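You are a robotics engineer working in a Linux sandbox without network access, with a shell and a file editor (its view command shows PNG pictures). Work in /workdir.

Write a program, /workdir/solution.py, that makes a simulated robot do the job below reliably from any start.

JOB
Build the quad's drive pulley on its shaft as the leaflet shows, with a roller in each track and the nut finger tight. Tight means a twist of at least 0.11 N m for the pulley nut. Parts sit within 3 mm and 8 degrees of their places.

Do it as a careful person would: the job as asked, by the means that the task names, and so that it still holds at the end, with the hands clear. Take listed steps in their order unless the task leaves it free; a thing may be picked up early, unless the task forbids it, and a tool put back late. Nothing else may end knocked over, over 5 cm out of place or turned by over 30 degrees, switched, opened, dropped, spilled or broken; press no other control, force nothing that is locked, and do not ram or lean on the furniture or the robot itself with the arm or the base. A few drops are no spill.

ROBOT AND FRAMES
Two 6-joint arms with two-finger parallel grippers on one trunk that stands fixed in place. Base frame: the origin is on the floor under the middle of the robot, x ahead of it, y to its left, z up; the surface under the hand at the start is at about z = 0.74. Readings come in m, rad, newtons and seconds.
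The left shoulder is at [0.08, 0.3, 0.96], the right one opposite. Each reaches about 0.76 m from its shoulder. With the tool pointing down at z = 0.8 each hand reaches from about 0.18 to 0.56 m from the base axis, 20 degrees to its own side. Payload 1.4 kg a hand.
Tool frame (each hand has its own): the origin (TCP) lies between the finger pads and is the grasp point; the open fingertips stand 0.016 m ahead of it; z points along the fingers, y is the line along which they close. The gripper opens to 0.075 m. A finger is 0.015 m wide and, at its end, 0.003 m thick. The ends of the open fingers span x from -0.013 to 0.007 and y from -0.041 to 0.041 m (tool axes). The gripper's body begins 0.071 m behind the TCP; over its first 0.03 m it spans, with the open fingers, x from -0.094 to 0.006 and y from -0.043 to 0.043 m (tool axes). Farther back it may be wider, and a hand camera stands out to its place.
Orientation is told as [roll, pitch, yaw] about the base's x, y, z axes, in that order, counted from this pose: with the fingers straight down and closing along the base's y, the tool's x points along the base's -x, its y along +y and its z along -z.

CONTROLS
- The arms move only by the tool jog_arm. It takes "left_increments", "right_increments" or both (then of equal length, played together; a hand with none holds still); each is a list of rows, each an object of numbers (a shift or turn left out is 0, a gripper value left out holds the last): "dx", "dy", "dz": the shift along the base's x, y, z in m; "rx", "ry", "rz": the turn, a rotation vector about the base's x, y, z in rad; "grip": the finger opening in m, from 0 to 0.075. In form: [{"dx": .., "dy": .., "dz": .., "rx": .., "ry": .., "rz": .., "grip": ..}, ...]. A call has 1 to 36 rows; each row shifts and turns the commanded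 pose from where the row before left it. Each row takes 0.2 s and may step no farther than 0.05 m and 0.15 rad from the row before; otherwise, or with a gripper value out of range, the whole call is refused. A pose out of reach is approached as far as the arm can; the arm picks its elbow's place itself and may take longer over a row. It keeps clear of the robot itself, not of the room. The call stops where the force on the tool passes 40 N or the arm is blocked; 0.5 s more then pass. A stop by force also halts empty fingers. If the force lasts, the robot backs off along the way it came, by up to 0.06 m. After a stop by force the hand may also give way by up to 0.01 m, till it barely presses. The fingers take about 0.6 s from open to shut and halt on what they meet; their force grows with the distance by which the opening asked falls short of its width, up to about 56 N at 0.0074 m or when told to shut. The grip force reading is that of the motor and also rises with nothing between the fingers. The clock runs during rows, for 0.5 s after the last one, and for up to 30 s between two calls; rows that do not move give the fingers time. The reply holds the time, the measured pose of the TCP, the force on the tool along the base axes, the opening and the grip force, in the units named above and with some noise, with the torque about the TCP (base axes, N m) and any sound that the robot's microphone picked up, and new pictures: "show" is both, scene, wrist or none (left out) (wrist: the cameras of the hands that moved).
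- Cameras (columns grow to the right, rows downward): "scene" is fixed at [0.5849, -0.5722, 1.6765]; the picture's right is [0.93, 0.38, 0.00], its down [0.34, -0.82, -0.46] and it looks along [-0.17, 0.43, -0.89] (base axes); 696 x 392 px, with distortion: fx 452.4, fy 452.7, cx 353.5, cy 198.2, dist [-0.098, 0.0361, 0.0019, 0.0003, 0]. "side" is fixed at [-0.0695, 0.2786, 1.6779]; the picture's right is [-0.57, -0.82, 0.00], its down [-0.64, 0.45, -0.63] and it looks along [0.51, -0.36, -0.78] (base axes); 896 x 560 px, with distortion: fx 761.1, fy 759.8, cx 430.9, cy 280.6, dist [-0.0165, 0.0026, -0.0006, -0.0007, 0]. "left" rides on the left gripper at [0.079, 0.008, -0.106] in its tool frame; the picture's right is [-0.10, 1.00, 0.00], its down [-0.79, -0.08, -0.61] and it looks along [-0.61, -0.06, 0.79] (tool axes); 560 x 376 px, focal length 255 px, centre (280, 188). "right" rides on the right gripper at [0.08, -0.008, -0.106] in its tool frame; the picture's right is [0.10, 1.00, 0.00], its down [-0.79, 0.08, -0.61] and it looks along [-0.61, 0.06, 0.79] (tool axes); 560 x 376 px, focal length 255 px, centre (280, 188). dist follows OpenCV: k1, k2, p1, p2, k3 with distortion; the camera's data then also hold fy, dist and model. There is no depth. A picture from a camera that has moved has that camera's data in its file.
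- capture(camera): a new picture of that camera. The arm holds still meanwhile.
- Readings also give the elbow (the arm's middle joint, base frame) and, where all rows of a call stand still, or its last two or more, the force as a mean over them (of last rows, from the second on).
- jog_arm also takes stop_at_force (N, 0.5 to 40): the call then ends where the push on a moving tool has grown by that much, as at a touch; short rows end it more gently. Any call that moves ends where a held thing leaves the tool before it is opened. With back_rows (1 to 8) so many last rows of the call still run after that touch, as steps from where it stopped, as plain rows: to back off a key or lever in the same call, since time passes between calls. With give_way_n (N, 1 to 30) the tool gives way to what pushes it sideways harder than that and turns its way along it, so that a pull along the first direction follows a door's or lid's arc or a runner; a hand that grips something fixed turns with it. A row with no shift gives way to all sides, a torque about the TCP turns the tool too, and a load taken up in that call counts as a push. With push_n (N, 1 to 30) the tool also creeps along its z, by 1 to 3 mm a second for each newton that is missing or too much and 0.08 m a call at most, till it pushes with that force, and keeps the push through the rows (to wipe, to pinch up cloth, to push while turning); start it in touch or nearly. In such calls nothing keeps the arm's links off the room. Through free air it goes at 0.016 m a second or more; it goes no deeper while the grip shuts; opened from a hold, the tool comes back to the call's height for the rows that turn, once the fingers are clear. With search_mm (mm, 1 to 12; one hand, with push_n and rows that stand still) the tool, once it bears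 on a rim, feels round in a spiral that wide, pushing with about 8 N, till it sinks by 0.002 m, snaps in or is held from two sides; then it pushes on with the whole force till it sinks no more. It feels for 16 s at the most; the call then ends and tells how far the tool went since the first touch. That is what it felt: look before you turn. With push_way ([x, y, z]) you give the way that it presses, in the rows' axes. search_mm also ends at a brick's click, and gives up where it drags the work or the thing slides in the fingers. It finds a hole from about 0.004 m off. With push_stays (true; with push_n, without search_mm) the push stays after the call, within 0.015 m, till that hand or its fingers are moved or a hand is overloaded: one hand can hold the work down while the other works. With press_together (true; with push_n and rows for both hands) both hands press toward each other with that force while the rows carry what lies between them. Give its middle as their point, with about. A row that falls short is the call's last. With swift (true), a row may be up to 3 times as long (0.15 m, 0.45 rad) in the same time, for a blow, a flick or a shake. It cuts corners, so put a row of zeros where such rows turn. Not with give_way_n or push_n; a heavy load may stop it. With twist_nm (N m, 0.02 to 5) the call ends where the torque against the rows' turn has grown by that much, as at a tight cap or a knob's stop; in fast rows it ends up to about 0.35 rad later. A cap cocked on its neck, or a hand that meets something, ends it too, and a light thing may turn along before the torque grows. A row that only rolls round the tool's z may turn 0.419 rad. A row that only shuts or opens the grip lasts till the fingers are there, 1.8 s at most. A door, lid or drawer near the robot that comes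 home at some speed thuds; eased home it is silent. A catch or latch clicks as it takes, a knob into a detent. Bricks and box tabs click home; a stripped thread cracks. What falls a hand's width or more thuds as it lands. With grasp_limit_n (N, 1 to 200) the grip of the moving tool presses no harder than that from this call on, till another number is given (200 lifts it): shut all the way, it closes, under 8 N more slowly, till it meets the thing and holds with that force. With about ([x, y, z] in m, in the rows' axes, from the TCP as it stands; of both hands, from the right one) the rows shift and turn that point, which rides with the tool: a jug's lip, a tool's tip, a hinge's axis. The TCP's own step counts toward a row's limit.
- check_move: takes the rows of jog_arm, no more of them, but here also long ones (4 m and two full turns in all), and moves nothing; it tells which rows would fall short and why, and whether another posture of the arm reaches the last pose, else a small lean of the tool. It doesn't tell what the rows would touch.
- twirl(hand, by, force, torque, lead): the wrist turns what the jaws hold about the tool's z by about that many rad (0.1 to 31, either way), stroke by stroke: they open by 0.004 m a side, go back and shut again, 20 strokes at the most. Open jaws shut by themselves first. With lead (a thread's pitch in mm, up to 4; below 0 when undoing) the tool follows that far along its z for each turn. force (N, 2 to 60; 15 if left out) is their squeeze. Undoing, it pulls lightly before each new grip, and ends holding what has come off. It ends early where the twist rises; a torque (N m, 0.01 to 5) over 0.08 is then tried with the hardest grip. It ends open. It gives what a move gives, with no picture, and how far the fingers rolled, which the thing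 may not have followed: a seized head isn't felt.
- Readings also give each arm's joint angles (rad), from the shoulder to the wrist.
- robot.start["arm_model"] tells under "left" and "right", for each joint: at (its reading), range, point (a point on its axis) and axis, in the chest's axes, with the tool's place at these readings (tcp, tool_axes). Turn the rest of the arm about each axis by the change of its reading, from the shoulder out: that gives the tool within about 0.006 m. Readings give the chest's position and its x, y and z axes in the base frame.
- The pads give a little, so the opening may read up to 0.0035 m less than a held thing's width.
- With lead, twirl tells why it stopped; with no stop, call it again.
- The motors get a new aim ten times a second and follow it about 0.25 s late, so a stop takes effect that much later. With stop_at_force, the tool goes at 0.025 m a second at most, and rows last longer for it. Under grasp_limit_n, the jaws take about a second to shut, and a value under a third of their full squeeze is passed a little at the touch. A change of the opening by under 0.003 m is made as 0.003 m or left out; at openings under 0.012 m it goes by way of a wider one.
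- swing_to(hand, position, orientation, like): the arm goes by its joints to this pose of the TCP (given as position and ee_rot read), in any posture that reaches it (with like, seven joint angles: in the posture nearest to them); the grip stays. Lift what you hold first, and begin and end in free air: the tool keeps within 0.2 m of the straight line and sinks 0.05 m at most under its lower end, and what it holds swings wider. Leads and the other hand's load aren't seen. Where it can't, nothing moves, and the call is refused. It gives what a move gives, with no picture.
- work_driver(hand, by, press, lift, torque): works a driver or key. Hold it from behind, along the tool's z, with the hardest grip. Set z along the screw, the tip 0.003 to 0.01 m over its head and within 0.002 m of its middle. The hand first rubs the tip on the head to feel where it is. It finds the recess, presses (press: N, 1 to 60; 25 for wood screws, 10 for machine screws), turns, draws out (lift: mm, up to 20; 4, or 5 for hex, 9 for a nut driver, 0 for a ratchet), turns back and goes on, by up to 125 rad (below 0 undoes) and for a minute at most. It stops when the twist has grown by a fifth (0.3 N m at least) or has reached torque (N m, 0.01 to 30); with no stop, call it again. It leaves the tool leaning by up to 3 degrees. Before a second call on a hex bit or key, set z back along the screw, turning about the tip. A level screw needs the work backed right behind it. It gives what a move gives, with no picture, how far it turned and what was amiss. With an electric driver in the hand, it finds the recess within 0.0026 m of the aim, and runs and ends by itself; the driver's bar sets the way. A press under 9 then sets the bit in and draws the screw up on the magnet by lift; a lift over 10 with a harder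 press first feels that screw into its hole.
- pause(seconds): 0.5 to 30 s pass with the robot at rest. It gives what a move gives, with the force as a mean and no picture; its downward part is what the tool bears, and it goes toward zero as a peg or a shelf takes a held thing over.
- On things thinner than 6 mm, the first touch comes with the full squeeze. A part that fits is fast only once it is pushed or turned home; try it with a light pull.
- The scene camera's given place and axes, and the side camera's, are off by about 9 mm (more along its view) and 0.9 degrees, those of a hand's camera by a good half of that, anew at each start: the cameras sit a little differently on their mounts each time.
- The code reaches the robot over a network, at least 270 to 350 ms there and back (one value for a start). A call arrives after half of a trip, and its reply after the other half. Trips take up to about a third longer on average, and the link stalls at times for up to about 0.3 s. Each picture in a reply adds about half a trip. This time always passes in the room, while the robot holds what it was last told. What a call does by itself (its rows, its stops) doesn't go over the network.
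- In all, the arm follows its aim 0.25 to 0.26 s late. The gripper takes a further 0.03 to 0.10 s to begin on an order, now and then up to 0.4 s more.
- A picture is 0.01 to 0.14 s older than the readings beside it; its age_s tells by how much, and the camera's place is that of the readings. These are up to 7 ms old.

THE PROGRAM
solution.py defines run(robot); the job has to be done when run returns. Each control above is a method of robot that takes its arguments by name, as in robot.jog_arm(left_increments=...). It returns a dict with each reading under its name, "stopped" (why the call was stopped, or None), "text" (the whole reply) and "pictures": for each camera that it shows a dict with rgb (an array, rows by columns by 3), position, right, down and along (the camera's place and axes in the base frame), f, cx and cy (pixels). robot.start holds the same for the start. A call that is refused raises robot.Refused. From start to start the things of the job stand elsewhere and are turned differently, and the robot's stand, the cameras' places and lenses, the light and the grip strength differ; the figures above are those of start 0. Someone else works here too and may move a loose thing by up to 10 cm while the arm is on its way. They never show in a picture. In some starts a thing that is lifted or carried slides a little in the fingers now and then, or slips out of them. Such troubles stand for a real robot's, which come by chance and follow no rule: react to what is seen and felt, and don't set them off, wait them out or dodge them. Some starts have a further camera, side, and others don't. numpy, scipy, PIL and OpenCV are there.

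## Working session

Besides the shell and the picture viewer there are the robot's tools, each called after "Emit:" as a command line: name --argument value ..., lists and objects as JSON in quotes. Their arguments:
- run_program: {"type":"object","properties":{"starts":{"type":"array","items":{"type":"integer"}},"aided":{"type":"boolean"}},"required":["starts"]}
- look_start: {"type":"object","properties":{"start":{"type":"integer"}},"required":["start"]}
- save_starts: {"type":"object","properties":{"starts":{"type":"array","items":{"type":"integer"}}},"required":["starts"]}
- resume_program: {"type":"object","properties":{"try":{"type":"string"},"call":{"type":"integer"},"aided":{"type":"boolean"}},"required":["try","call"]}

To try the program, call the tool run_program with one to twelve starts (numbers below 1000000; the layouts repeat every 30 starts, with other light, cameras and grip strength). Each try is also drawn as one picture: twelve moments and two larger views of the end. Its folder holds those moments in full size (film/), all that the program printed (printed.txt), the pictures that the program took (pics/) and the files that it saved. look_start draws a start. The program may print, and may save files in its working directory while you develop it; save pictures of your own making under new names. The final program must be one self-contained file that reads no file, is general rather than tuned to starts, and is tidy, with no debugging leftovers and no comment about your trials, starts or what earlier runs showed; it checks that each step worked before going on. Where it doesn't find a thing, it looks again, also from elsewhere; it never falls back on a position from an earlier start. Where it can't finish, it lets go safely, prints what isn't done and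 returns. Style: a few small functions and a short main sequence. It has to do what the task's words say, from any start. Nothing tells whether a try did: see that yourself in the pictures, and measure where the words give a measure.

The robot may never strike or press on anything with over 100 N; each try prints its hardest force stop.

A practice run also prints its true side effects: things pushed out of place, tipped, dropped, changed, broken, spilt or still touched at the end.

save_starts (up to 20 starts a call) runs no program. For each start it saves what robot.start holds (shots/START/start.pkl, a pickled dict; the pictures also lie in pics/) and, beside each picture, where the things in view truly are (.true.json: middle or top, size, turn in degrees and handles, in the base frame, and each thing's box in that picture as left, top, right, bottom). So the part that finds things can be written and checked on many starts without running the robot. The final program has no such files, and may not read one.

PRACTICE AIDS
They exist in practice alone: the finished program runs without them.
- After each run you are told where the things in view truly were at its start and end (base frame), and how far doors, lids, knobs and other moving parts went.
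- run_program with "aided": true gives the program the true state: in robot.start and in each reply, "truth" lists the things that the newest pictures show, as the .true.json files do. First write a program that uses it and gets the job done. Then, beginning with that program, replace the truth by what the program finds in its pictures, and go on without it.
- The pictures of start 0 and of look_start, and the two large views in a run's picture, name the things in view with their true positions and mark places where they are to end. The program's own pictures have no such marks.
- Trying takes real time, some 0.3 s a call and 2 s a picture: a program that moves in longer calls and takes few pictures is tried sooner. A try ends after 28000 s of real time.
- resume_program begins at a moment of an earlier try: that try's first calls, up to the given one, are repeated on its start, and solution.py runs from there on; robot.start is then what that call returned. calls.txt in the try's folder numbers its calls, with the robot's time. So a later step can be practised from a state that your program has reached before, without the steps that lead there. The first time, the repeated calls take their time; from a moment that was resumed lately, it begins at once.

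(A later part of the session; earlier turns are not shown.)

```bash
cd /workdir && ls && wc -l src/* dev/* && cat src/a_geom.py src/b_shape.py
```

```text
__pycache__
dev
pics
runs
shots
solution.py
src
start0
tmp
    89 src/a_geom.py
    71 src/b_shape.py
    95 src/c_models.py
   151 src/d_filter.py
   160 src/e_view.py
    98 src/f_arm.py
   179 src/g_cell.py
   164 src/h_job.py
    12 dev/an1.py
    37 dev/base.py
    17 dev/cal1.py
    14 dev/cal2.py
    76 dev/debug.py
    23 dev/dim1.py
    27 dev/dim2.py
    32 dev/dim3.py
     4 dev/ed.py
    22 dev/ex1.py
    13 dev/ex2.py
    22 dev/ex3.py
    25 dev/ex4.py
     9 dev/ex5.py
    18 dev/ex6.py
    31 dev/kin.py
     3 dev/lg
    19 dev/lib.py
     2 dev/mk
    24 dev/reach.py
     6 dev/res.py
     4 dev/rs
    18 dev/sheet.py
    19 dev/t1.py
    12 dev/t2.py
    19 dev/t3.py
    18 dev/t4.py
    13 dev/t5.py
    11 dev/top.py
   150 dev/vis0.py
    79 dev/vis1.py
     9 dev/vs
  1795 total
"""Builds the drive pulley on its shaft.

Outline models of the parts are fitted to the hand cameras' pictures. One filter holds the parts'
places together with the arms' reading errors, so that every look also calibrates the arms.
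One hand carries a part while the other watches the shaft from the side.
"""
import functools
import itertools
import math

import cv2
import numpy as np
from scipy.spatial.transform import Rotation

MM, DEG = 0.001, math.pi / 180
TABLE, TRAVEL, OPEN = 0.74, 0.90, 0.075
SEEN, UNSEEN, EDGE_NOISE, EDGE_BIAS = 0.14, 0.25, 0.8, 0.3
UP = np.array([0.0, 0.0, 1.0])
DOWN = np.diag([-1.0, 1.0, -1.0])
inv, norm = np.linalg.inv, np.linalg.norm


class Trouble(Exception):
    """A step did not work."""


# ---------------------------------------------------------------- geometry

def rot(vector):
    return cv2.Rodrigues(np.array(vector, float))[0]


def rot_vector(R):
    return Rotation.from_matrix(R).as_rotvec()


def pose(p=(0, 0, 0), R=None):
    T = np.eye(4)
    T[:3, 3] = p
    if R is not None:
        T[:3, :3] = R
    return T


def upright(x, y, z, yaw=0.0):
    return pose((x, y, z), rot(UP * yaw))


def apply(T, points):
    return points @ T[:3, :3].T + T[:3, 3]


def shifted(T, by):
    return pose(T[:3, 3] + by, T[:3, :3])


def nudged(T, step):
    return pose(T[:3, 3] + step[:3], rot(step[3:]) @ T[:3, :3])


def step_between(A, B):
    return np.r_[B[:3, 3] - A[:3, 3], rot_vector(B[:3, :3] @ A[:3, :3].T)]


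def turned(T, centre, vector):
    return pose(centre, rot(vector)) @ pose(-np.asarray(centre)) @ T


def wrap(angle, period=2 * math.pi):
    return (angle + period / 2) % period - period / 2


def bearing(v):
    return math.atan2(v[1], v[0])


def along(angle):
    return np.array([math.cos(angle), math.sin(angle), 0.0])


def lean(T):
    return math.acos(min(1.0, max(-1.0, T[2, 2])))


def aim(heading, tilt):
    """Tool axes: the jaws close level, the fingers lean out along the heading by the tilt."""
    return rot(UP * heading) @ rot([0, -tilt, 0]) @ DOWN


# ---------------------------------------------------------------- outline models (mm)

# How a material differs from what lies beside it: in lightness, coolness and greenness.
ANY, LIGHT, DARK, GREY = (0, 0, 0), (1, 0, 0), (-1, 0, 0), (.7, 1, 0)
COOL, BRASS, GREEN, SOOT = (0, 1.3, 0), (0, -1.3, 0), (0, 0, 3), (-.7, .5, -1)


def ring(r, z, count, look, inward=(-1, 0)):
    """Edge samples as rows of: point, direction, the side on which the material lies, its look."""
    a = (np.arange(count) + .5) * 2 * math.pi / count
    out = np.c_[np.cos(a), np.sin(a), 0 * a]
    return np.c_[r * out + z * UP, np.cross(UP, out), inward[0] * out + inward[1] * UP, np.tile(look, (count, 1))]


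def line(a, b, count, look, inward=(0, 0, 1)):
    span = np.subtract(b, a)
    points = a + np.outer((np.arange(count) + .5) / count, span)
    return np.c_[points, np.tile(np.r_[span / norm(span), inward, look], (count, 1))]


def spun(edges, degrees):
    rows = np.vstack(edges)
    return np.vstack([np.c_[(rows[:, :9].reshape(-1, 3) @ rot(UP * a * DEG).T).reshape(-1, 9), rows[:, 9:]]
                      for a in degrees])


def mirrored(edges):
    rows = np.vstack(edges)
    return np.vstack([rows, rows * ([1, -1, 1] * 3 + [1, 1, 1])])


class Shape:
    """Fixed edges, the flanks of tubes and of a slab, and a round hull that hides what is behind it."""

    def __init__(self, edges, hull=(), tubes=(), slab=None, laid=np.eye(4)):
        self.fixed, self.tubes, self.slab, self.laid = np.vstack(edges), tubes, slab, laid
        self.hull = np.reshape(hull, (-1, 2)) * MM

    def edges(self, eye):
        rows, eye = [self.fixed], eye / MM
        for (r, low, high, look), side in itertools.product(self.tubes, (-1, 1)):
            out = along(bearing(eye) + side * math.acos(min(1, r / (norm(eye[:2]) + 1e-9))))
            rows.append(line(r * out + low * UP, r * out + high * UP, min(16, max(4, int(high - low) // 2)), look, -out))
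        for k, side in itertools.product((0, 1) if self.slab else (), (-1, 1)):
            out, half = side * np.eye(3)[k], .96 * self.slab[1 - k] * np.eye(3)[1 - k]
            middle = out * self.slab[k] + UP * self.slab[2] * (eye @ out < self.slab[k])
            rows.append(line(middle - half, middle + half, 28, GREEN, -out))
        rows = np.vstack(rows)
        rows[:, :3] *= MM
        return rows

    def hides(self, T, points, eye):
        points, eye = (apply(inv(T @ self.laid), p) for p in (points, eye))
        ray = (eye - points) / norm(eye - points, axis=1)[:, None]
        hidden = np.zeros(len(points), bool)
        for (r0, z0), (r1, z1) in zip(self.hull[:-1], self.hull[1:]):
            if z0 == z1:
                t = (z0 - points[:, 2]) / (ray[:, 2] + 1e-12)
                r = norm(points[:, :2] + t[:, None] * ray[:, :2], axis=1)
                hidden |= (t > 1.5 * MM) & (r > min(r0, r1)) & (r < max(r0, r1))
                continue
            slope = (r1 - r0) / (z1 - z0)
            r, dr = r0 + slope * (points[:, 2] - z0), slope * ray[:, 2]
            a = (ray[:, :2] ** 2).sum(1) - dr * dr + 1e-12
            b = (points[:, :2] * ray[:, :2]).sum(1) - r * dr
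            root = b * b - a * ((points[:, :2] ** 2).sum(1) - r * r)
            for side in (-1, 1):
                t = (side * np.sqrt(abs(root)) - b) / a
                z = points[:, 2] + t * ray[:, 2]
                hidden |= (root > 0) & (t > 1.5 * MM) & (z > min(z0, z1)) & (z < max(z0, z1))
        return hidden
```

```bash
cd /workdir && cat src/c_models.py src/d_filter.py
```

```text
def shaft_shape():
    hull = [(15, 6), (15, 21), (7, 21), (7, 101.5), (5.8, 101.5), (5.8, 121.3), (0, 121.3)]
    return Shape([ring(15, 6, 20, SOOT), ring(15, 21, 20, ANY), ring(5.6, 121.3, 10, ANY)], hull,
                 [(15, 6, 21, SOOT), (7, 21, 101, ANY)], (62.3, 76.4, 6))


def finned_shape():
    return Shape([ring(55, 8.8, 72, GREY), ring(14.6, 20.7, 28, BRASS), ring(14.4, 29.7, 28, BRASS),
                  ring(7.3, 30, 20, LIGHT, (1, 0))],
                 [(15, 0), (55, 7), (55, 8.8), (14.6, 20.7), (14.6, 30), (7.3, 30)], [(14.6, 21, 30, BRASS)])


def sleeve_shape(flank=COOL, top=GREY):
    return Shape([ring(11.8, 0.5, 20, flank), ring(11.9, 39, 32, top), ring(7.4, 39.4, 24, LIGHT, (1, 0))],
                 [(12, 0), (12, 39.4), (7.3, 39.4)], [(12, 1, 39, flank)])


def sliding_shape():
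    walls = [line((17, 7.6, 22.7), (38, 7.6, 22.7), 6, LIGHT, (0, 1, 0)),
             line((17, 10, 22.7), (38, 10, 22.7), 6, LIGHT, (0, -1, 0))]
    rib = [line((39.2, 1.8, 38), (45.9, 1.8, 38), 5, LIGHT, (0, -1, 0)),
           line((39.2, 0, 38), (39.2, 1.8, 38), 1, LIGHT, (1, 0, 0))]
    rings = [ring(55, 12.9, 48, GREY), ring(49, 38, 64, GREY), ring(45.9, 38, 64, LIGHT, (1, 0)),
             ring(16.55, 36.1, 28, LIGHT), ring(14, 36.1, 28, BRASS)]
    hull = [(15, 0), (55, 11), (55, 12.9), (49, 13.3), (49, 38), (45.9, 38), (45.9, 26.3), (30, 13.8),
            (16.55, 13.8), (16.55, 36.1), (12.3, 36.1)]
    return Shape(rings + [spun([mirrored(walls)], range(30, 360, 60)), spun([mirrored(rib)], (0, 120, 240))], hull)


def ramp_shape():
    slide = [line((35.3, 0, 8.7), (35.3, 9.5, 8.7), 3, SOOT, (1, 0, 0)),
             line((35.3, 9.55, 8.7), (43.5, 9.55, 8.7), 4, SOOT, (0, -1, 0)),
             line((38.3, 2.5, 8.7), (43.5, 2.5, 8.7), 3, SOOT, (0, 1, 0))]
    rings = [ring(44, 3.1, 72, BRASS), ring(12.9, 16.9, 20, ANY), ring(12.9, 25, 28, ANY), ring(7.25, 25, 20, LIGHT, (1, 0))]
    return Shape(rings + [spun([mirrored(slide)], (0, 120, 240))], [(44, 0), (44, 3.1), (12.9, 16.9), (12.9, 25), (7.25, 25)])


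def roller_shape():
    return Shape([ring(8.6, -6.9, 16, COOL, (-1, 3)), ring(8.6, 6.9, 16, COOL, (-1, -3))],
                 [(0, -7), (8.6, -7), (8.6, 7), (0, 7)], [(9, -6, 6, COOL)], laid=pose(9 * MM * UP, rot([90 * DEG, 0, 0])))


def washer_shape():
    return Shape([ring(13.9, 0.3, 32, DARK), ring(13.9, 3.7, 32, DARK), ring(6.5, 3.7, 16, ANY)],
                 [(13.9, 0), (13.9, 3.7), (6.5, 3.7)])


def nut_shape():
    face = [line((9.5, -5.5, 10), (9.5, 5.5, 10), 5, GREY, (-1, 0, 0)), line((9.5, -5.5, 0), (9.5, 5.5, 0), 5, COOL),
            line((9.5, 5.5, 0), (9.5, 5.5, 10), 4, ANY, (-1, 0, 0))]
    return Shape([ring(6, 10, 20, LIGHT, (1, 0)), spun(face, range(30, 360, 60))], [(9.5, 0), (9.5, 10), (6, 10)])


def fingers_shape(gap):
    edges = np.vstack([line((-5.85, 0, 12.3), (-16.5, 0, .8), 5, DARK, (0, 1, 0)),
                       line((-16.5, 0, .8), (-49.9, 2.3, -36), 14, DARK, (0, 1, 0)),
                       line((6.4, 2.75, 14), (6.5, 7.3, -12), 10, DARK, (0, -1, 0)),
                       line((6.55, 10.45, -20), (6.55, 19.65, -42), 10, DARK, (0, -1, 0)),
                       line((6.4, .3, 14), (6.4, 2.5, 14), 3, DARK, (-1, 0, -1))])
    edges[:, 1] += gap / MM / 2
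    return Shape([mirrored([edges])])


def gripper_outlines(gap):
    """Corners of the two fingers and of the gripper's body, in the tool's axes."""
    finger = np.array([(6.4, 0, 15), (6.4, 3, 15), (6.5, 8, -13), (6.5, 27, -56), (6.5, 27, -70), (-75, 0, -70),
                       (-50, 0, -36), (-16.5, 0, 1), (-6, 0, 12.5)]) * MM + (0, gap / 2, 0)
    body = np.array([(6.5, 50, -60), (6.5, -50, -60), (0, -50, -130), (0, 50, -130)]) * MM
    return finger, finger * (1, -1, 1), body


# Mean and spread of a surface's tint, as logarithms of its ratio to the table's.
WOOD, BOARD = ((0, 0, 0), (.3, .07, .04)), ((-.05, -.33, .06), (.35, .13, .05))
PAINT, BLUE = ((-.48, .4, .46), (.3, .15, .12)), ((-.2, 1.4, -.1), (.45, .5, .15))
ALLOY, CAST = ((.19, .25, -.02), (.25, .08, .04)), ((-.3, .27, -.02), (.25, .08, .04))
GOLD, BRONZE = ((-.2, -.47, .22), (.4, .16, .08)), ((-.4, -.9, .3), (.45, .3, .12))
BUSH = (-1.5, -1, .28), (.45, .45, .18)
STEEL, SHINE = ((-.33, .11, 0), (.3, .08, .03)), ((.05, .24, -.02), (.35, .09, .04))
HOLE, BLACK = ((-1.1, .25, -.03), (.45, .2, .06)), ((-.7, .32, -.04), (.35, .15, .05))


def patch(paint, r, z, count=10):
    return paint, ring(r, z, count, ANY)[:, :3] * MM


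SHAFT_PATCHES = [patch(PAINT, 54, 6, 16), patch(WOOD, 102, 0, 16), patch(HOLE, 11, 15)]
FINNED_PATCHES = [patch(ALLOY, 45, 12), patch(BRONZE, 11, 28), patch(WOOD, 78, 0)]
SLEEVE_PATCHES = [patch(HOLE, 3, 40, 4), patch(SHINE, 10, 40), patch(STEEL, 6, 8, 6), patch(WOOD, 38, 20)]
SLIDING_PATCHES = [patch(CAST, 40, 30), patch(CAST, 25, 30), patch(BUSH, 7, 36), patch(WOOD, 80, 15)]
RAMP_PATCHES = [patch(GOLD, 30, 9), patch(GOLD, 19, 14), patch(WOOD, 60, 0)]
ROLLER_PATCHES = [patch(BLUE, 4, 11, 6)]
WASHER_PATCHES = [patch(BLACK, 10.3, 4), patch(BOARD, 1.5, 4, 3), patch(BOARD, 19, -6)]
NUT_PATCHES = [patch(STEEL, 7.5, 6), patch(BOARD, 17, -6)]


# ---------------------------------------------------------------- the filter

def adjoint(T):
    R = T[:3, :3]
    return np.block([[R, np.cross(T[:3, 3], R.T).T], [0 * R, R]])


def doubt(mm, degrees):
    return np.r_[np.ones(3) * mm * MM, np.ones(3) * degrees * DEG]


class Belief:
    """The joint uncertainty of all frames: six entries each, a shift and a turn in the frame's own axes."""

    def __init__(self):
        self.frames, self.P = [], np.zeros((0, 0))

    def add(self, frame):
        self.frames.append(frame)
        self.P = np.pad(self.P, (0, 6))
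        return slice(len(self.P) - 6, len(self.P))

    def loosen(self, frame, sigma, keep=1.0, about=(0, 0, 0)):
        root = adjoint(pose(about)) * sigma
        self.P[frame.slots] *= keep
        self.P[:, frame.slots] *= keep
        self.P[frame.slots, frame.slots] += root @ root.T

    def refine(self, rounds):
        """An iterated update. Each round gives weighted rows and misses, taken at the estimate so far."""
        total = np.zeros(len(self.P))
        for rows, misses in rounds:
            information = rows.T @ rows
            after = np.linalg.solve(np.eye(len(total)) + self.P @ information, self.P)
            step = after @ (rows.T @ misses + information @ total) - total
            total += step
            for frame in self.frames:
                frame.correct(step[frame.slots])
        self.P = (after + after.T) / 2


class Frame:
    """A pose on a parent frame, or in the room."""

    def __init__(self, belief, shape=None):
        self.belief, self.shape, self.slots = belief, shape, belief.add(self)
        self.parent, self.local = None, np.eye(4)

    @property
    def T(self):
        return self.parent.T @ self.local if self.parent else self.local

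    @property
    def place(self):
        return self.T[:3, 3].copy()

    @property
    def yaw(self):
        return bearing(self.T[:3, 1]) - 90 * DEG

    def put(self, T, sigma, parent=None):
        self.hang(T, parent)
        self.belief.loosen(self, sigma, keep=0)
        return self

    def hang(self, T, parent=None):
        """Gives the frame another pose and parent, and keeps the uncertainty that it has."""
        change = np.eye(len(self.belief.P))
        change[self.slots] = adjoint(inv(T)) @ (self.twists() - (parent.twists() if parent else 0))
        self.belief.P = change @ self.belief.P @ change.T
        self.parent, self.local = parent, inv(parent.T) @ T if parent else T

    def twists(self):
        """How the filter's entries move this frame."""
        J = self.parent.twists() if self.parent else np.zeros((6, len(self.belief.P)))
        J[:, self.slots] = adjoint(self.T)
        return J

    def correct(self, step):
        self.local = self.local @ pose(step[:3], rot(step[3:]))


SLOP = doubt(.9, .15)


class Chain(Frame):
    """An arm's six joints. Its entries in the filter are the errors of their readings."""
    USED = [0, 1, 3, 4, 5, 6]

    def __init__(self, belief, start, side):
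        super().__init__(belief)
        model, chest = start['arm_model'][side], pose(start['chest position'], np.transpose(start['chest axes']))
        self.zero, self.limits, points, axes = (np.array(model[k])[self.USED] for k in ('at', 'range', 'point', 'axis'))
        self.points, self.axes = apply(chest, points), axes @ chest[:3, :3].T / norm(axes, axis=1)[:, None]
        self.tool = chest @ pose(model['tcp'], Rotation.from_matrix(np.transpose(model['tool_axes'])).as_matrix())
        self.errors = np.zeros(6)
        self.set(self.zero)
        belief.loosen(self, np.full(6, 3.5 * DEG))
        tip_shift = (adjoint(inv(self.T)) @ self.twists())[:3]
        belief.refine([(tip_shift / (4 * MM), np.zeros(3))])

    def forward(self, angles):
        """The tool's pose, and a point on each joint's axis with its direction."""
        T, points, axes = np.eye(4), [], []
        for point, axis, angle in zip(self.points, self.axes, angles - self.zero):
            points.append(apply(T, point))
            axes.append(T[:3, :3] @ axis)
            T = turned(T, points[-1], axes[-1] * angle)
        return T @ self.tool, np.array(points), np.array(axes)

    def toward(self, goal, angles):
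        """How far the tool is from a goal, and a step of the joints that brings it nearer."""
        T, points, axes = self.forward(angles)
        miss = step_between(T, goal) * [1, 1, 1, .2, .2, .2]
        J = np.c_[np.cross(axes, T[:3, 3] - points), .2 * axes].T
        step = np.linalg.solve(J.T @ J + 2e-5 * np.eye(6), J.T @ miss)
        return norm(miss), step * min(1, .4 / (abs(step).max() + 1e-9))

    def solve(self, goal):
        """Joint readings for a true pose of the tool, or None where it is out of reach."""
        angles = self.angles
        for _ in range(30):
            miss, step = self.toward(goal, angles + self.errors)
            if miss < 2e-5:
                return angles
            angles = np.clip(angles + step, *(self.limits + [.04, -.04]).T)
        return None

    def read(self, reply, side):
        """Takes the joint angles, made finer by the reading of the tool's pose."""
        angles = np.array(reply[side + '_joint angles'])[self.USED]
        T = pose(reply[side + '_position'], Rotation.from_euler('xyz', reply[side + '_ee_rot']).as_matrix() @ DOWN)
        for _ in range(2):
            angles = angles + self.toward(T, angles)[1]
        self.set(angles)

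    def set(self, angles):
        self.angles = angles
        self.local, points, axes = self.forward(angles + self.errors)
        self.screws = np.c_[np.cross(points, axes), axes].T

    def twists(self):
        J = np.zeros((6, len(self.belief.P)))
        J[:, self.slots] = self.screws
        return J

    def correct(self, step):
        self.errors = self.errors + step
        self.set(self.angles)
```

```bash
cd /workdir && cat src/e_view.py src/f_arm.py
```

```text
# ---------------------------------------------------------------- pictures

def sample(image, uv):
    flat = uv.reshape(-1, uv.shape[-2], 2).astype(np.float32)
    return cv2.remap(image, flat[..., 0], flat[..., 1], cv2.INTER_LINEAR).reshape(uv.shape[:-1] + image.shape[2:])


class Outline:
    """The edge samples of a shape that a view shows, with their places and normals in the picture."""

    def __init__(self, view, shape, T, others=(), masked=True, most=1000):
        eye = view.camera.place
        axes = T @ shape.laid
        edges = shape.edges(apply(inv(axes), eye))
        points = apply(axes, edges[:, :3])
        seen = ~shape.hides(T, points, eye)
        self.total = seen.sum()
        if masked:
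            seen &= sample(view.free, view.project(points)) > 0
        for other in others if seen.any() else ():
            seen &= ~other.shape.hides(other.T, points, eye)
        keep = np.flatnonzero(seen)
        if len(keep) > most:
            keep = keep[np.linspace(0, len(keep) - 1, most).astype(int)]
        self.count, self.points, self.looks = len(keep), points[keep], edges[keep, 9:]
        self.uv, self.shifts = view.project(self.points), view.shifts(self.points)
        tangent, inward = (np.einsum('nij,nj->ni', self.shifts[..., :3], edges[keep, k:k + 3] @ axes[:3, :3].T) for k in (3, 6))
        normals = tangent[:, ::-1] * (-1, 1) / (norm(tangent, axis=1)[:, None] + 1e-9)
        self.normals = normals * np.where((normals * inward).sum(1) < 0, -1, 1)[:, None]


class View:
    """A hand camera's picture, as lightness, coolness and greenness beside those of the table."""

    def __init__(self, picture, arm):
        self.camera, self.focal = arm.camera, picture['f']
        self.centre = np.array([picture['cx'], picture['cy']]) - .5
        colours = cv2.GaussianBlur(picture['rgb'].astype(np.float32), (0, 0), .6)
        mix = np.float32([[1 / 3, -1, -.5], [1 / 3, 0, 1], [1 / 3, 1, -.5]])
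        self.features = colours / arm.table_colour @ mix
        self.tints = np.log((cv2.GaussianBlur(colours, (0, 0), .6) + 4) / (arm.table_colour + 4)) @ mix
        free = np.ones(colours.shape[:2], np.uint8)
        for corners in gripper_outlines(arm.gap) if arm.fingers_known else ():
            cv2.fillPoly(free, [np.rint(self.project(apply(arm.hand.T, corners))).astype(np.int32)], 0)
        self.free = cv2.erode(free, np.ones((7, 7)), borderValue=0)
        slopes = np.stack([cv2.Sobel(self.features, -1, 1, 0), cv2.Sobel(self.features, -1, 0, 1)]) / 8
        steep = np.sqrt((slopes ** 2).sum((0, 3))) + 1e-6
        sharp = np.clip(2 * (steep / cv2.GaussianBlur(steep, (0, 0), 3) - 1), 0, 1)
        slopes *= (self.free * sharp / np.hypot(steep, .04))[..., None]
        self.slopes = {blur: [cv2.GaussianBlur(s, (0, 0), blur) for s in slopes] for blur in (2.5, 1.5, .7)}

    def project(self, points):
        local = apply(inv(self.camera.T), points)
        return self.focal * local[..., :2] / np.maximum(local[..., 2:], .01) + self.centre

    def shifts(self, points):
        """How points move in the picture under a twist about the room's origin."""
        local, R = apply(inv(self.camera.T), points), self.camera.T[:3, :3]
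        depth = np.maximum(local[:, 2, None, None], .01)
        slide = self.focal / depth * (R.T[:2] - local[:, :2, None] / depth * R.T[2])
        return np.concatenate([slide, np.cross(points[:, None], slide)], axis=2)

    def score(self, outline, uv, blur):
        """How well the picture's edges bear out an outline that is laid at these pixels."""
        looks = outline.looks / (norm(outline.looks, axis=1)[:, None] + 1e-9)
        across = sum(sample(self.slopes[blur][k], uv) * outline.normals[:, k:k + 1].astype(np.float32) for k in (0, 1))
        agree, unsigned = np.einsum('...nc,nc->...', across, looks), ~outline.looks.any(1)
        return (agree + (norm(across[..., unsigned, :], axis=-1) - .05).sum(-1)) / outline.count

    def edge_misses(self, outline, width):
        """The distance to the nearest fitting edge across each sample, and a weight for it."""
        steps = np.arange(-width - 1, width + 1.01, .5)
        profile = sample(self.features, outline.uv[:, None] + steps[:, None] * outline.normals[:, None])
        slope, steps = profile[:, 2:] - profile[:, :-2], steps[2:-2]
        strength = np.where(outline.looks.any(1)[:, None], (slope * outline.looks[:, None]).sum(2), norm(slope, axis=2))
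        before, here, after = strength[:, :-2], strength[:, 1:-1], strength[:, 2:]
        peaks = (here >= before) & (here >= after) & (here > .025)
        merit = peaks * np.sqrt(np.clip(here, 0, .3)) * np.exp(-1.5 * (steps / width) ** 2)
        best = np.arange(outline.count), merit.argmax(1)
        a, b, c = before[best], here[best], after[best]
        misses = steps[best[1]] + np.clip(.25 * (a - c) / np.minimum(a - 2 * b + c, -1e-6), -.25, .25)
        return misses, np.clip(b / .08, 0, 1) * peaks[best] / (1 + (4 * misses / width) ** 2)

    def relative(self, body):
        return body.twists() - self.camera.twists()

    def snap(self, body, others):
        """Tries poses of a body within its uncertainty and takes the best as a rough measurement."""
        outline = Outline(self, body.shape, body.T, others, masked=False, most=110)
        if outline.count < 10 or sample(self.free, outline.uv).mean() < .3:
            return False
        J, belief = self.relative(body), body.belief
        values, vectors = np.linalg.eigh(J @ belief.P @ J.T)
        root = vectors * np.sqrt(np.maximum(values, 0))
        _, reach, turn = np.linalg.svd((outline.shifts @ root).reshape(-1, 6) / math.sqrt(outline.count), False)
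        modes, best = outline.shifts @ root @ turn.T, np.zeros((1, 6))
        random = np.random.default_rng(0)
        for blur, spread in ((2.5, 99), (2.5, 4), (1.5, 2), (1.5, 1), (.7, .5)):
            count = int(np.clip(200 * reach[0], 400, 6000)) if spread == 99 else 600
            tries = random.normal(size=(count, 6)) * np.minimum(1.3, spread / (reach + 1e-9))
            tries = np.vstack([best, tries + best[random.integers(len(best), size=count)]])
            scores = self.score(outline, outline.uv + np.einsum('nij,kj->kni', modes, tries), blur)
            order = np.argsort(.002 * (tries ** 2).sum(1) - scores)
            best = tries[order[:6]]
        uv = outline.uv + modes @ best[0]
        if scores[order[0]] < SEEN * max(.4, sample(self.free, uv).mean()):
            return False
        weight = 1.5 / math.sqrt(outline.count)
        belief.refine([(weight * (outline.shifts @ J).reshape(2 * outline.count, -1), weight * (uv - outline.uv).ravel())])
        return True

    def measure(self, body, others, width):
        """Weighted rows and misses of a body's edges, allowing for an outline that is a little fat or thin."""
        outline = Outline(self, body.shape, body.T, others)
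        if not outline.count:
            return np.zeros((0, len(body.belief.P) + 1))
        misses, weights = self.edge_misses(outline, width)
        across = np.einsum('ni,nij->nj', outline.normals, outline.shifts)
        weights = np.sqrt(weights)[:, None] / EDGE_NOISE
        table, fat = weights * np.c_[across @ self.relative(body), misses], weights * EDGE_BIAS
        total = 1 + (fat ** 2).sum()
        return table - fat @ (fat.T @ table) / (total + math.sqrt(total))

    def fit(self, bodies, others=()):
        """Refines the filter on those of the bodies that the picture shows, and returns them."""
        blockers = {body: [other for other in others if other is not body] for body in bodies}
        seen = [body for body in bodies if self.snap(body, blockers[body])]
        if seen:
            tables = (np.vstack([self.measure(body, blockers[body], width) for body in seen]) for width in (4, 3, 3, 2, 2, 2))
            seen[0].belief.refine((table[:, :-1], table[:, -1]) for table in tables)
        return seen

    def rate(self, shape, T, others=(), blur=.7):
        outline = Outline(self, shape, T, others)
        return self.score(outline, outline.uv, blur) if outline.count > .2 * outline.total else 0.0

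    def best_posture(self, shape, poses, others):
        """The pose that fits best when each may slide by some pixels."""
        slides = np.array(list(itertools.product(np.arange(-9, 9.1, .75), repeat=2)))[:, None]

        def merit(T):
            outline = Outline(self, shape, T, others)
            return self.score(outline, outline.uv + slides, .7).max() if outline.count > 10 else 0
        return max(poses, key=merit)

    def likeness(self, paint):
        mean, spread = np.float32(paint)
        return np.where(self.free, np.exp(-.5 * (((self.tints - mean) / spread) ** 2).sum(2)), np.float32(UNSEEN))

    def scan(self, patches, places):
        """How well the colours round each of the places fit a part's patches."""
        score = np.ones(len(places))
        shown = np.flatnonzero((abs(self.project(places) - self.centre) < self.centre).all(1))
        for paint, points in patches if len(shown) else ():
            uv = np.clip(self.project(places[shown, None] + points), 0, 2 * self.centre)
            likeness = self.likeness(paint)
            score[shown] *= np.concatenate([sample(likeness, uv[k:k + 30000]) for k in range(0, len(uv), 30000)]).mean(1)
        return np.isin(np.arange(len(places)), shown) * score ** (1 / len(patches))


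# ---------------------------------------------------------------- arms

class Arm:
    """One arm with its hand and camera. Poses are true ones, as far as the filter knows them."""

    def __init__(self, robot, belief, side):
        self.robot, self.side, self.chain = robot, side, Chain(belief, robot.start, side)
        self.base, self.fingers_known = self.chain.points[0], False
        self.chain.read(robot.start, side)
        self.hand = Frame(belief).put(self.chain.T, SLOP, self.chain)
        self.read(robot.start)
        picture = robot.start['pictures'][side]
        axes = Rotation.from_matrix(np.c_[picture['right'], picture['down'], picture['along']]).as_matrix()
        self.camera = Frame(belief).put(pose(picture['position'], axes), doubt((4.7, 3.5, 5.5), .35), self.hand)
        self.table_colour = None
        self.fingers = Frame(belief).put(self.hand.T, doubt(.2, .1), self.hand)
        self.aimed = self.chain.forward(self.chain.angles)[0]

    def read(self, reply):
        before = self.chain.T
        self.chain.read(reply, self.side)
        self.gap, self.force = reply[self.side + '_finger_gap'], np.array(reply[self.side + '_contact_force'])
        way = norm(step_between(before, self.chain.T) * [1, 1, 1, .15, .15, .15])
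        keep = math.exp(-way / .25)
        self.hand.local = nudged(np.eye(4), keep * step_between(np.eye(4), self.hand.local))
        self.hand.belief.loosen(self.hand, SLOP * math.sqrt(1.02 - keep ** 2), keep)

    def jog(self, steps=(), rest=0, grip=None, **options):
        rows = [dict(zip(('dx', 'dy', 'dz', 'rx', 'ry', 'rz'), step.tolist())) for step in [*steps, *np.zeros((rest, 6))]]
        if grip is not None:
            rows[0]['grip'] = float(np.clip(grip, 0, OPEN))
        for first in range(0, len(rows), 36):
            reply = self.robot.jog_arm(**{self.side + '_increments': rows[first:first + 36]}, **options)
            self.read(reply)
            if reply['stopped']:
                break
        return reply

    def solve(self, goal):
        return self.chain.solve(goal @ inv(self.hand.local))

    def move(self, *goals, speed=.12, onward=False, **options):
        """Straight moves through the goals, from the measured pose or (onward) from the pose last aimed at."""
        path, steps = [self.aimed if onward else self.chain.forward(self.chain.angles)[0]], []
        for goal in goals:
            angles = self.solve(goal)
            if angles is None:
                raise Trouble('a pose is out of reach')
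            path.append(self.chain.forward(angles)[0])
            step = step_between(*path[-2:])
            rows = math.ceil(max(norm(step[:3]) / (.2 * speed), norm(step[3:]) / min(.14, 1.2 * speed), 1))
            steps += [step / rows] * rows
        self.aimed = path[-1]
        return self.jog(steps, **options)

    def miss(self, goal):
        return step_between(self.hand.T, goal)

    def settle(self, goal, tolerance=1.5 * MM, tries=4, **options):
        """Repeats a move until the soft joints have really brought the hand there."""
        for _ in range(tries):
            if norm(self.miss(goal) * [1, 1, .5, .05, .05, .05]) < tolerance:
                return True
            self.move(goal, **options)
        return False

    def view(self):
        picture = self.jog(rest=1, show='wrist')['pictures'][self.side]
        if self.table_colour is None:
            self.table_colour = np.median(picture['rgb'][:150].reshape(-1, 3), 0).astype(np.float32)
        if not self.fingers_known:
            self.fingers.shape = fingers_shape(self.gap)
            self.fingers_known = bool(View(picture, self).fit([self.fingers]))
        return View(picture, self)

    def travel(self, goal, height=TRAVEL, **options):
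        """Up, across and down again."""
        here, top = self.hand.T, max(height, goal[2, 3])
        if norm(self.miss(goal)[:2]) > .025 or norm(self.miss(goal)[3:]) > .15:
            if here[2, 3] < height - .005:
                self.move(shifted(here, UP * (height - here[2, 3])))
            if goal[2, 3] < top - .005:
                self.move(shifted(goal, UP * (top - goal[2, 3])), speed=.16)
        return self.move(goal, speed=.16, **options)

    def park(self):
        goal = pose((.27, self.base[1] * 1.1, 1.0), aim(0, 15 * DEG))
        if norm(self.miss(goal)[:3]) > .06:
            self.travel(goal)

    def azimuth(self, point):
        return bearing(point - self.base)

    def reaches(self, goal):
        """Whether a pose lies within reach with some room to spare."""
        return self.solve(shifted(goal, .012 * along(self.azimuth(goal[:3, 3])) + .005 * UP)) is not None
```

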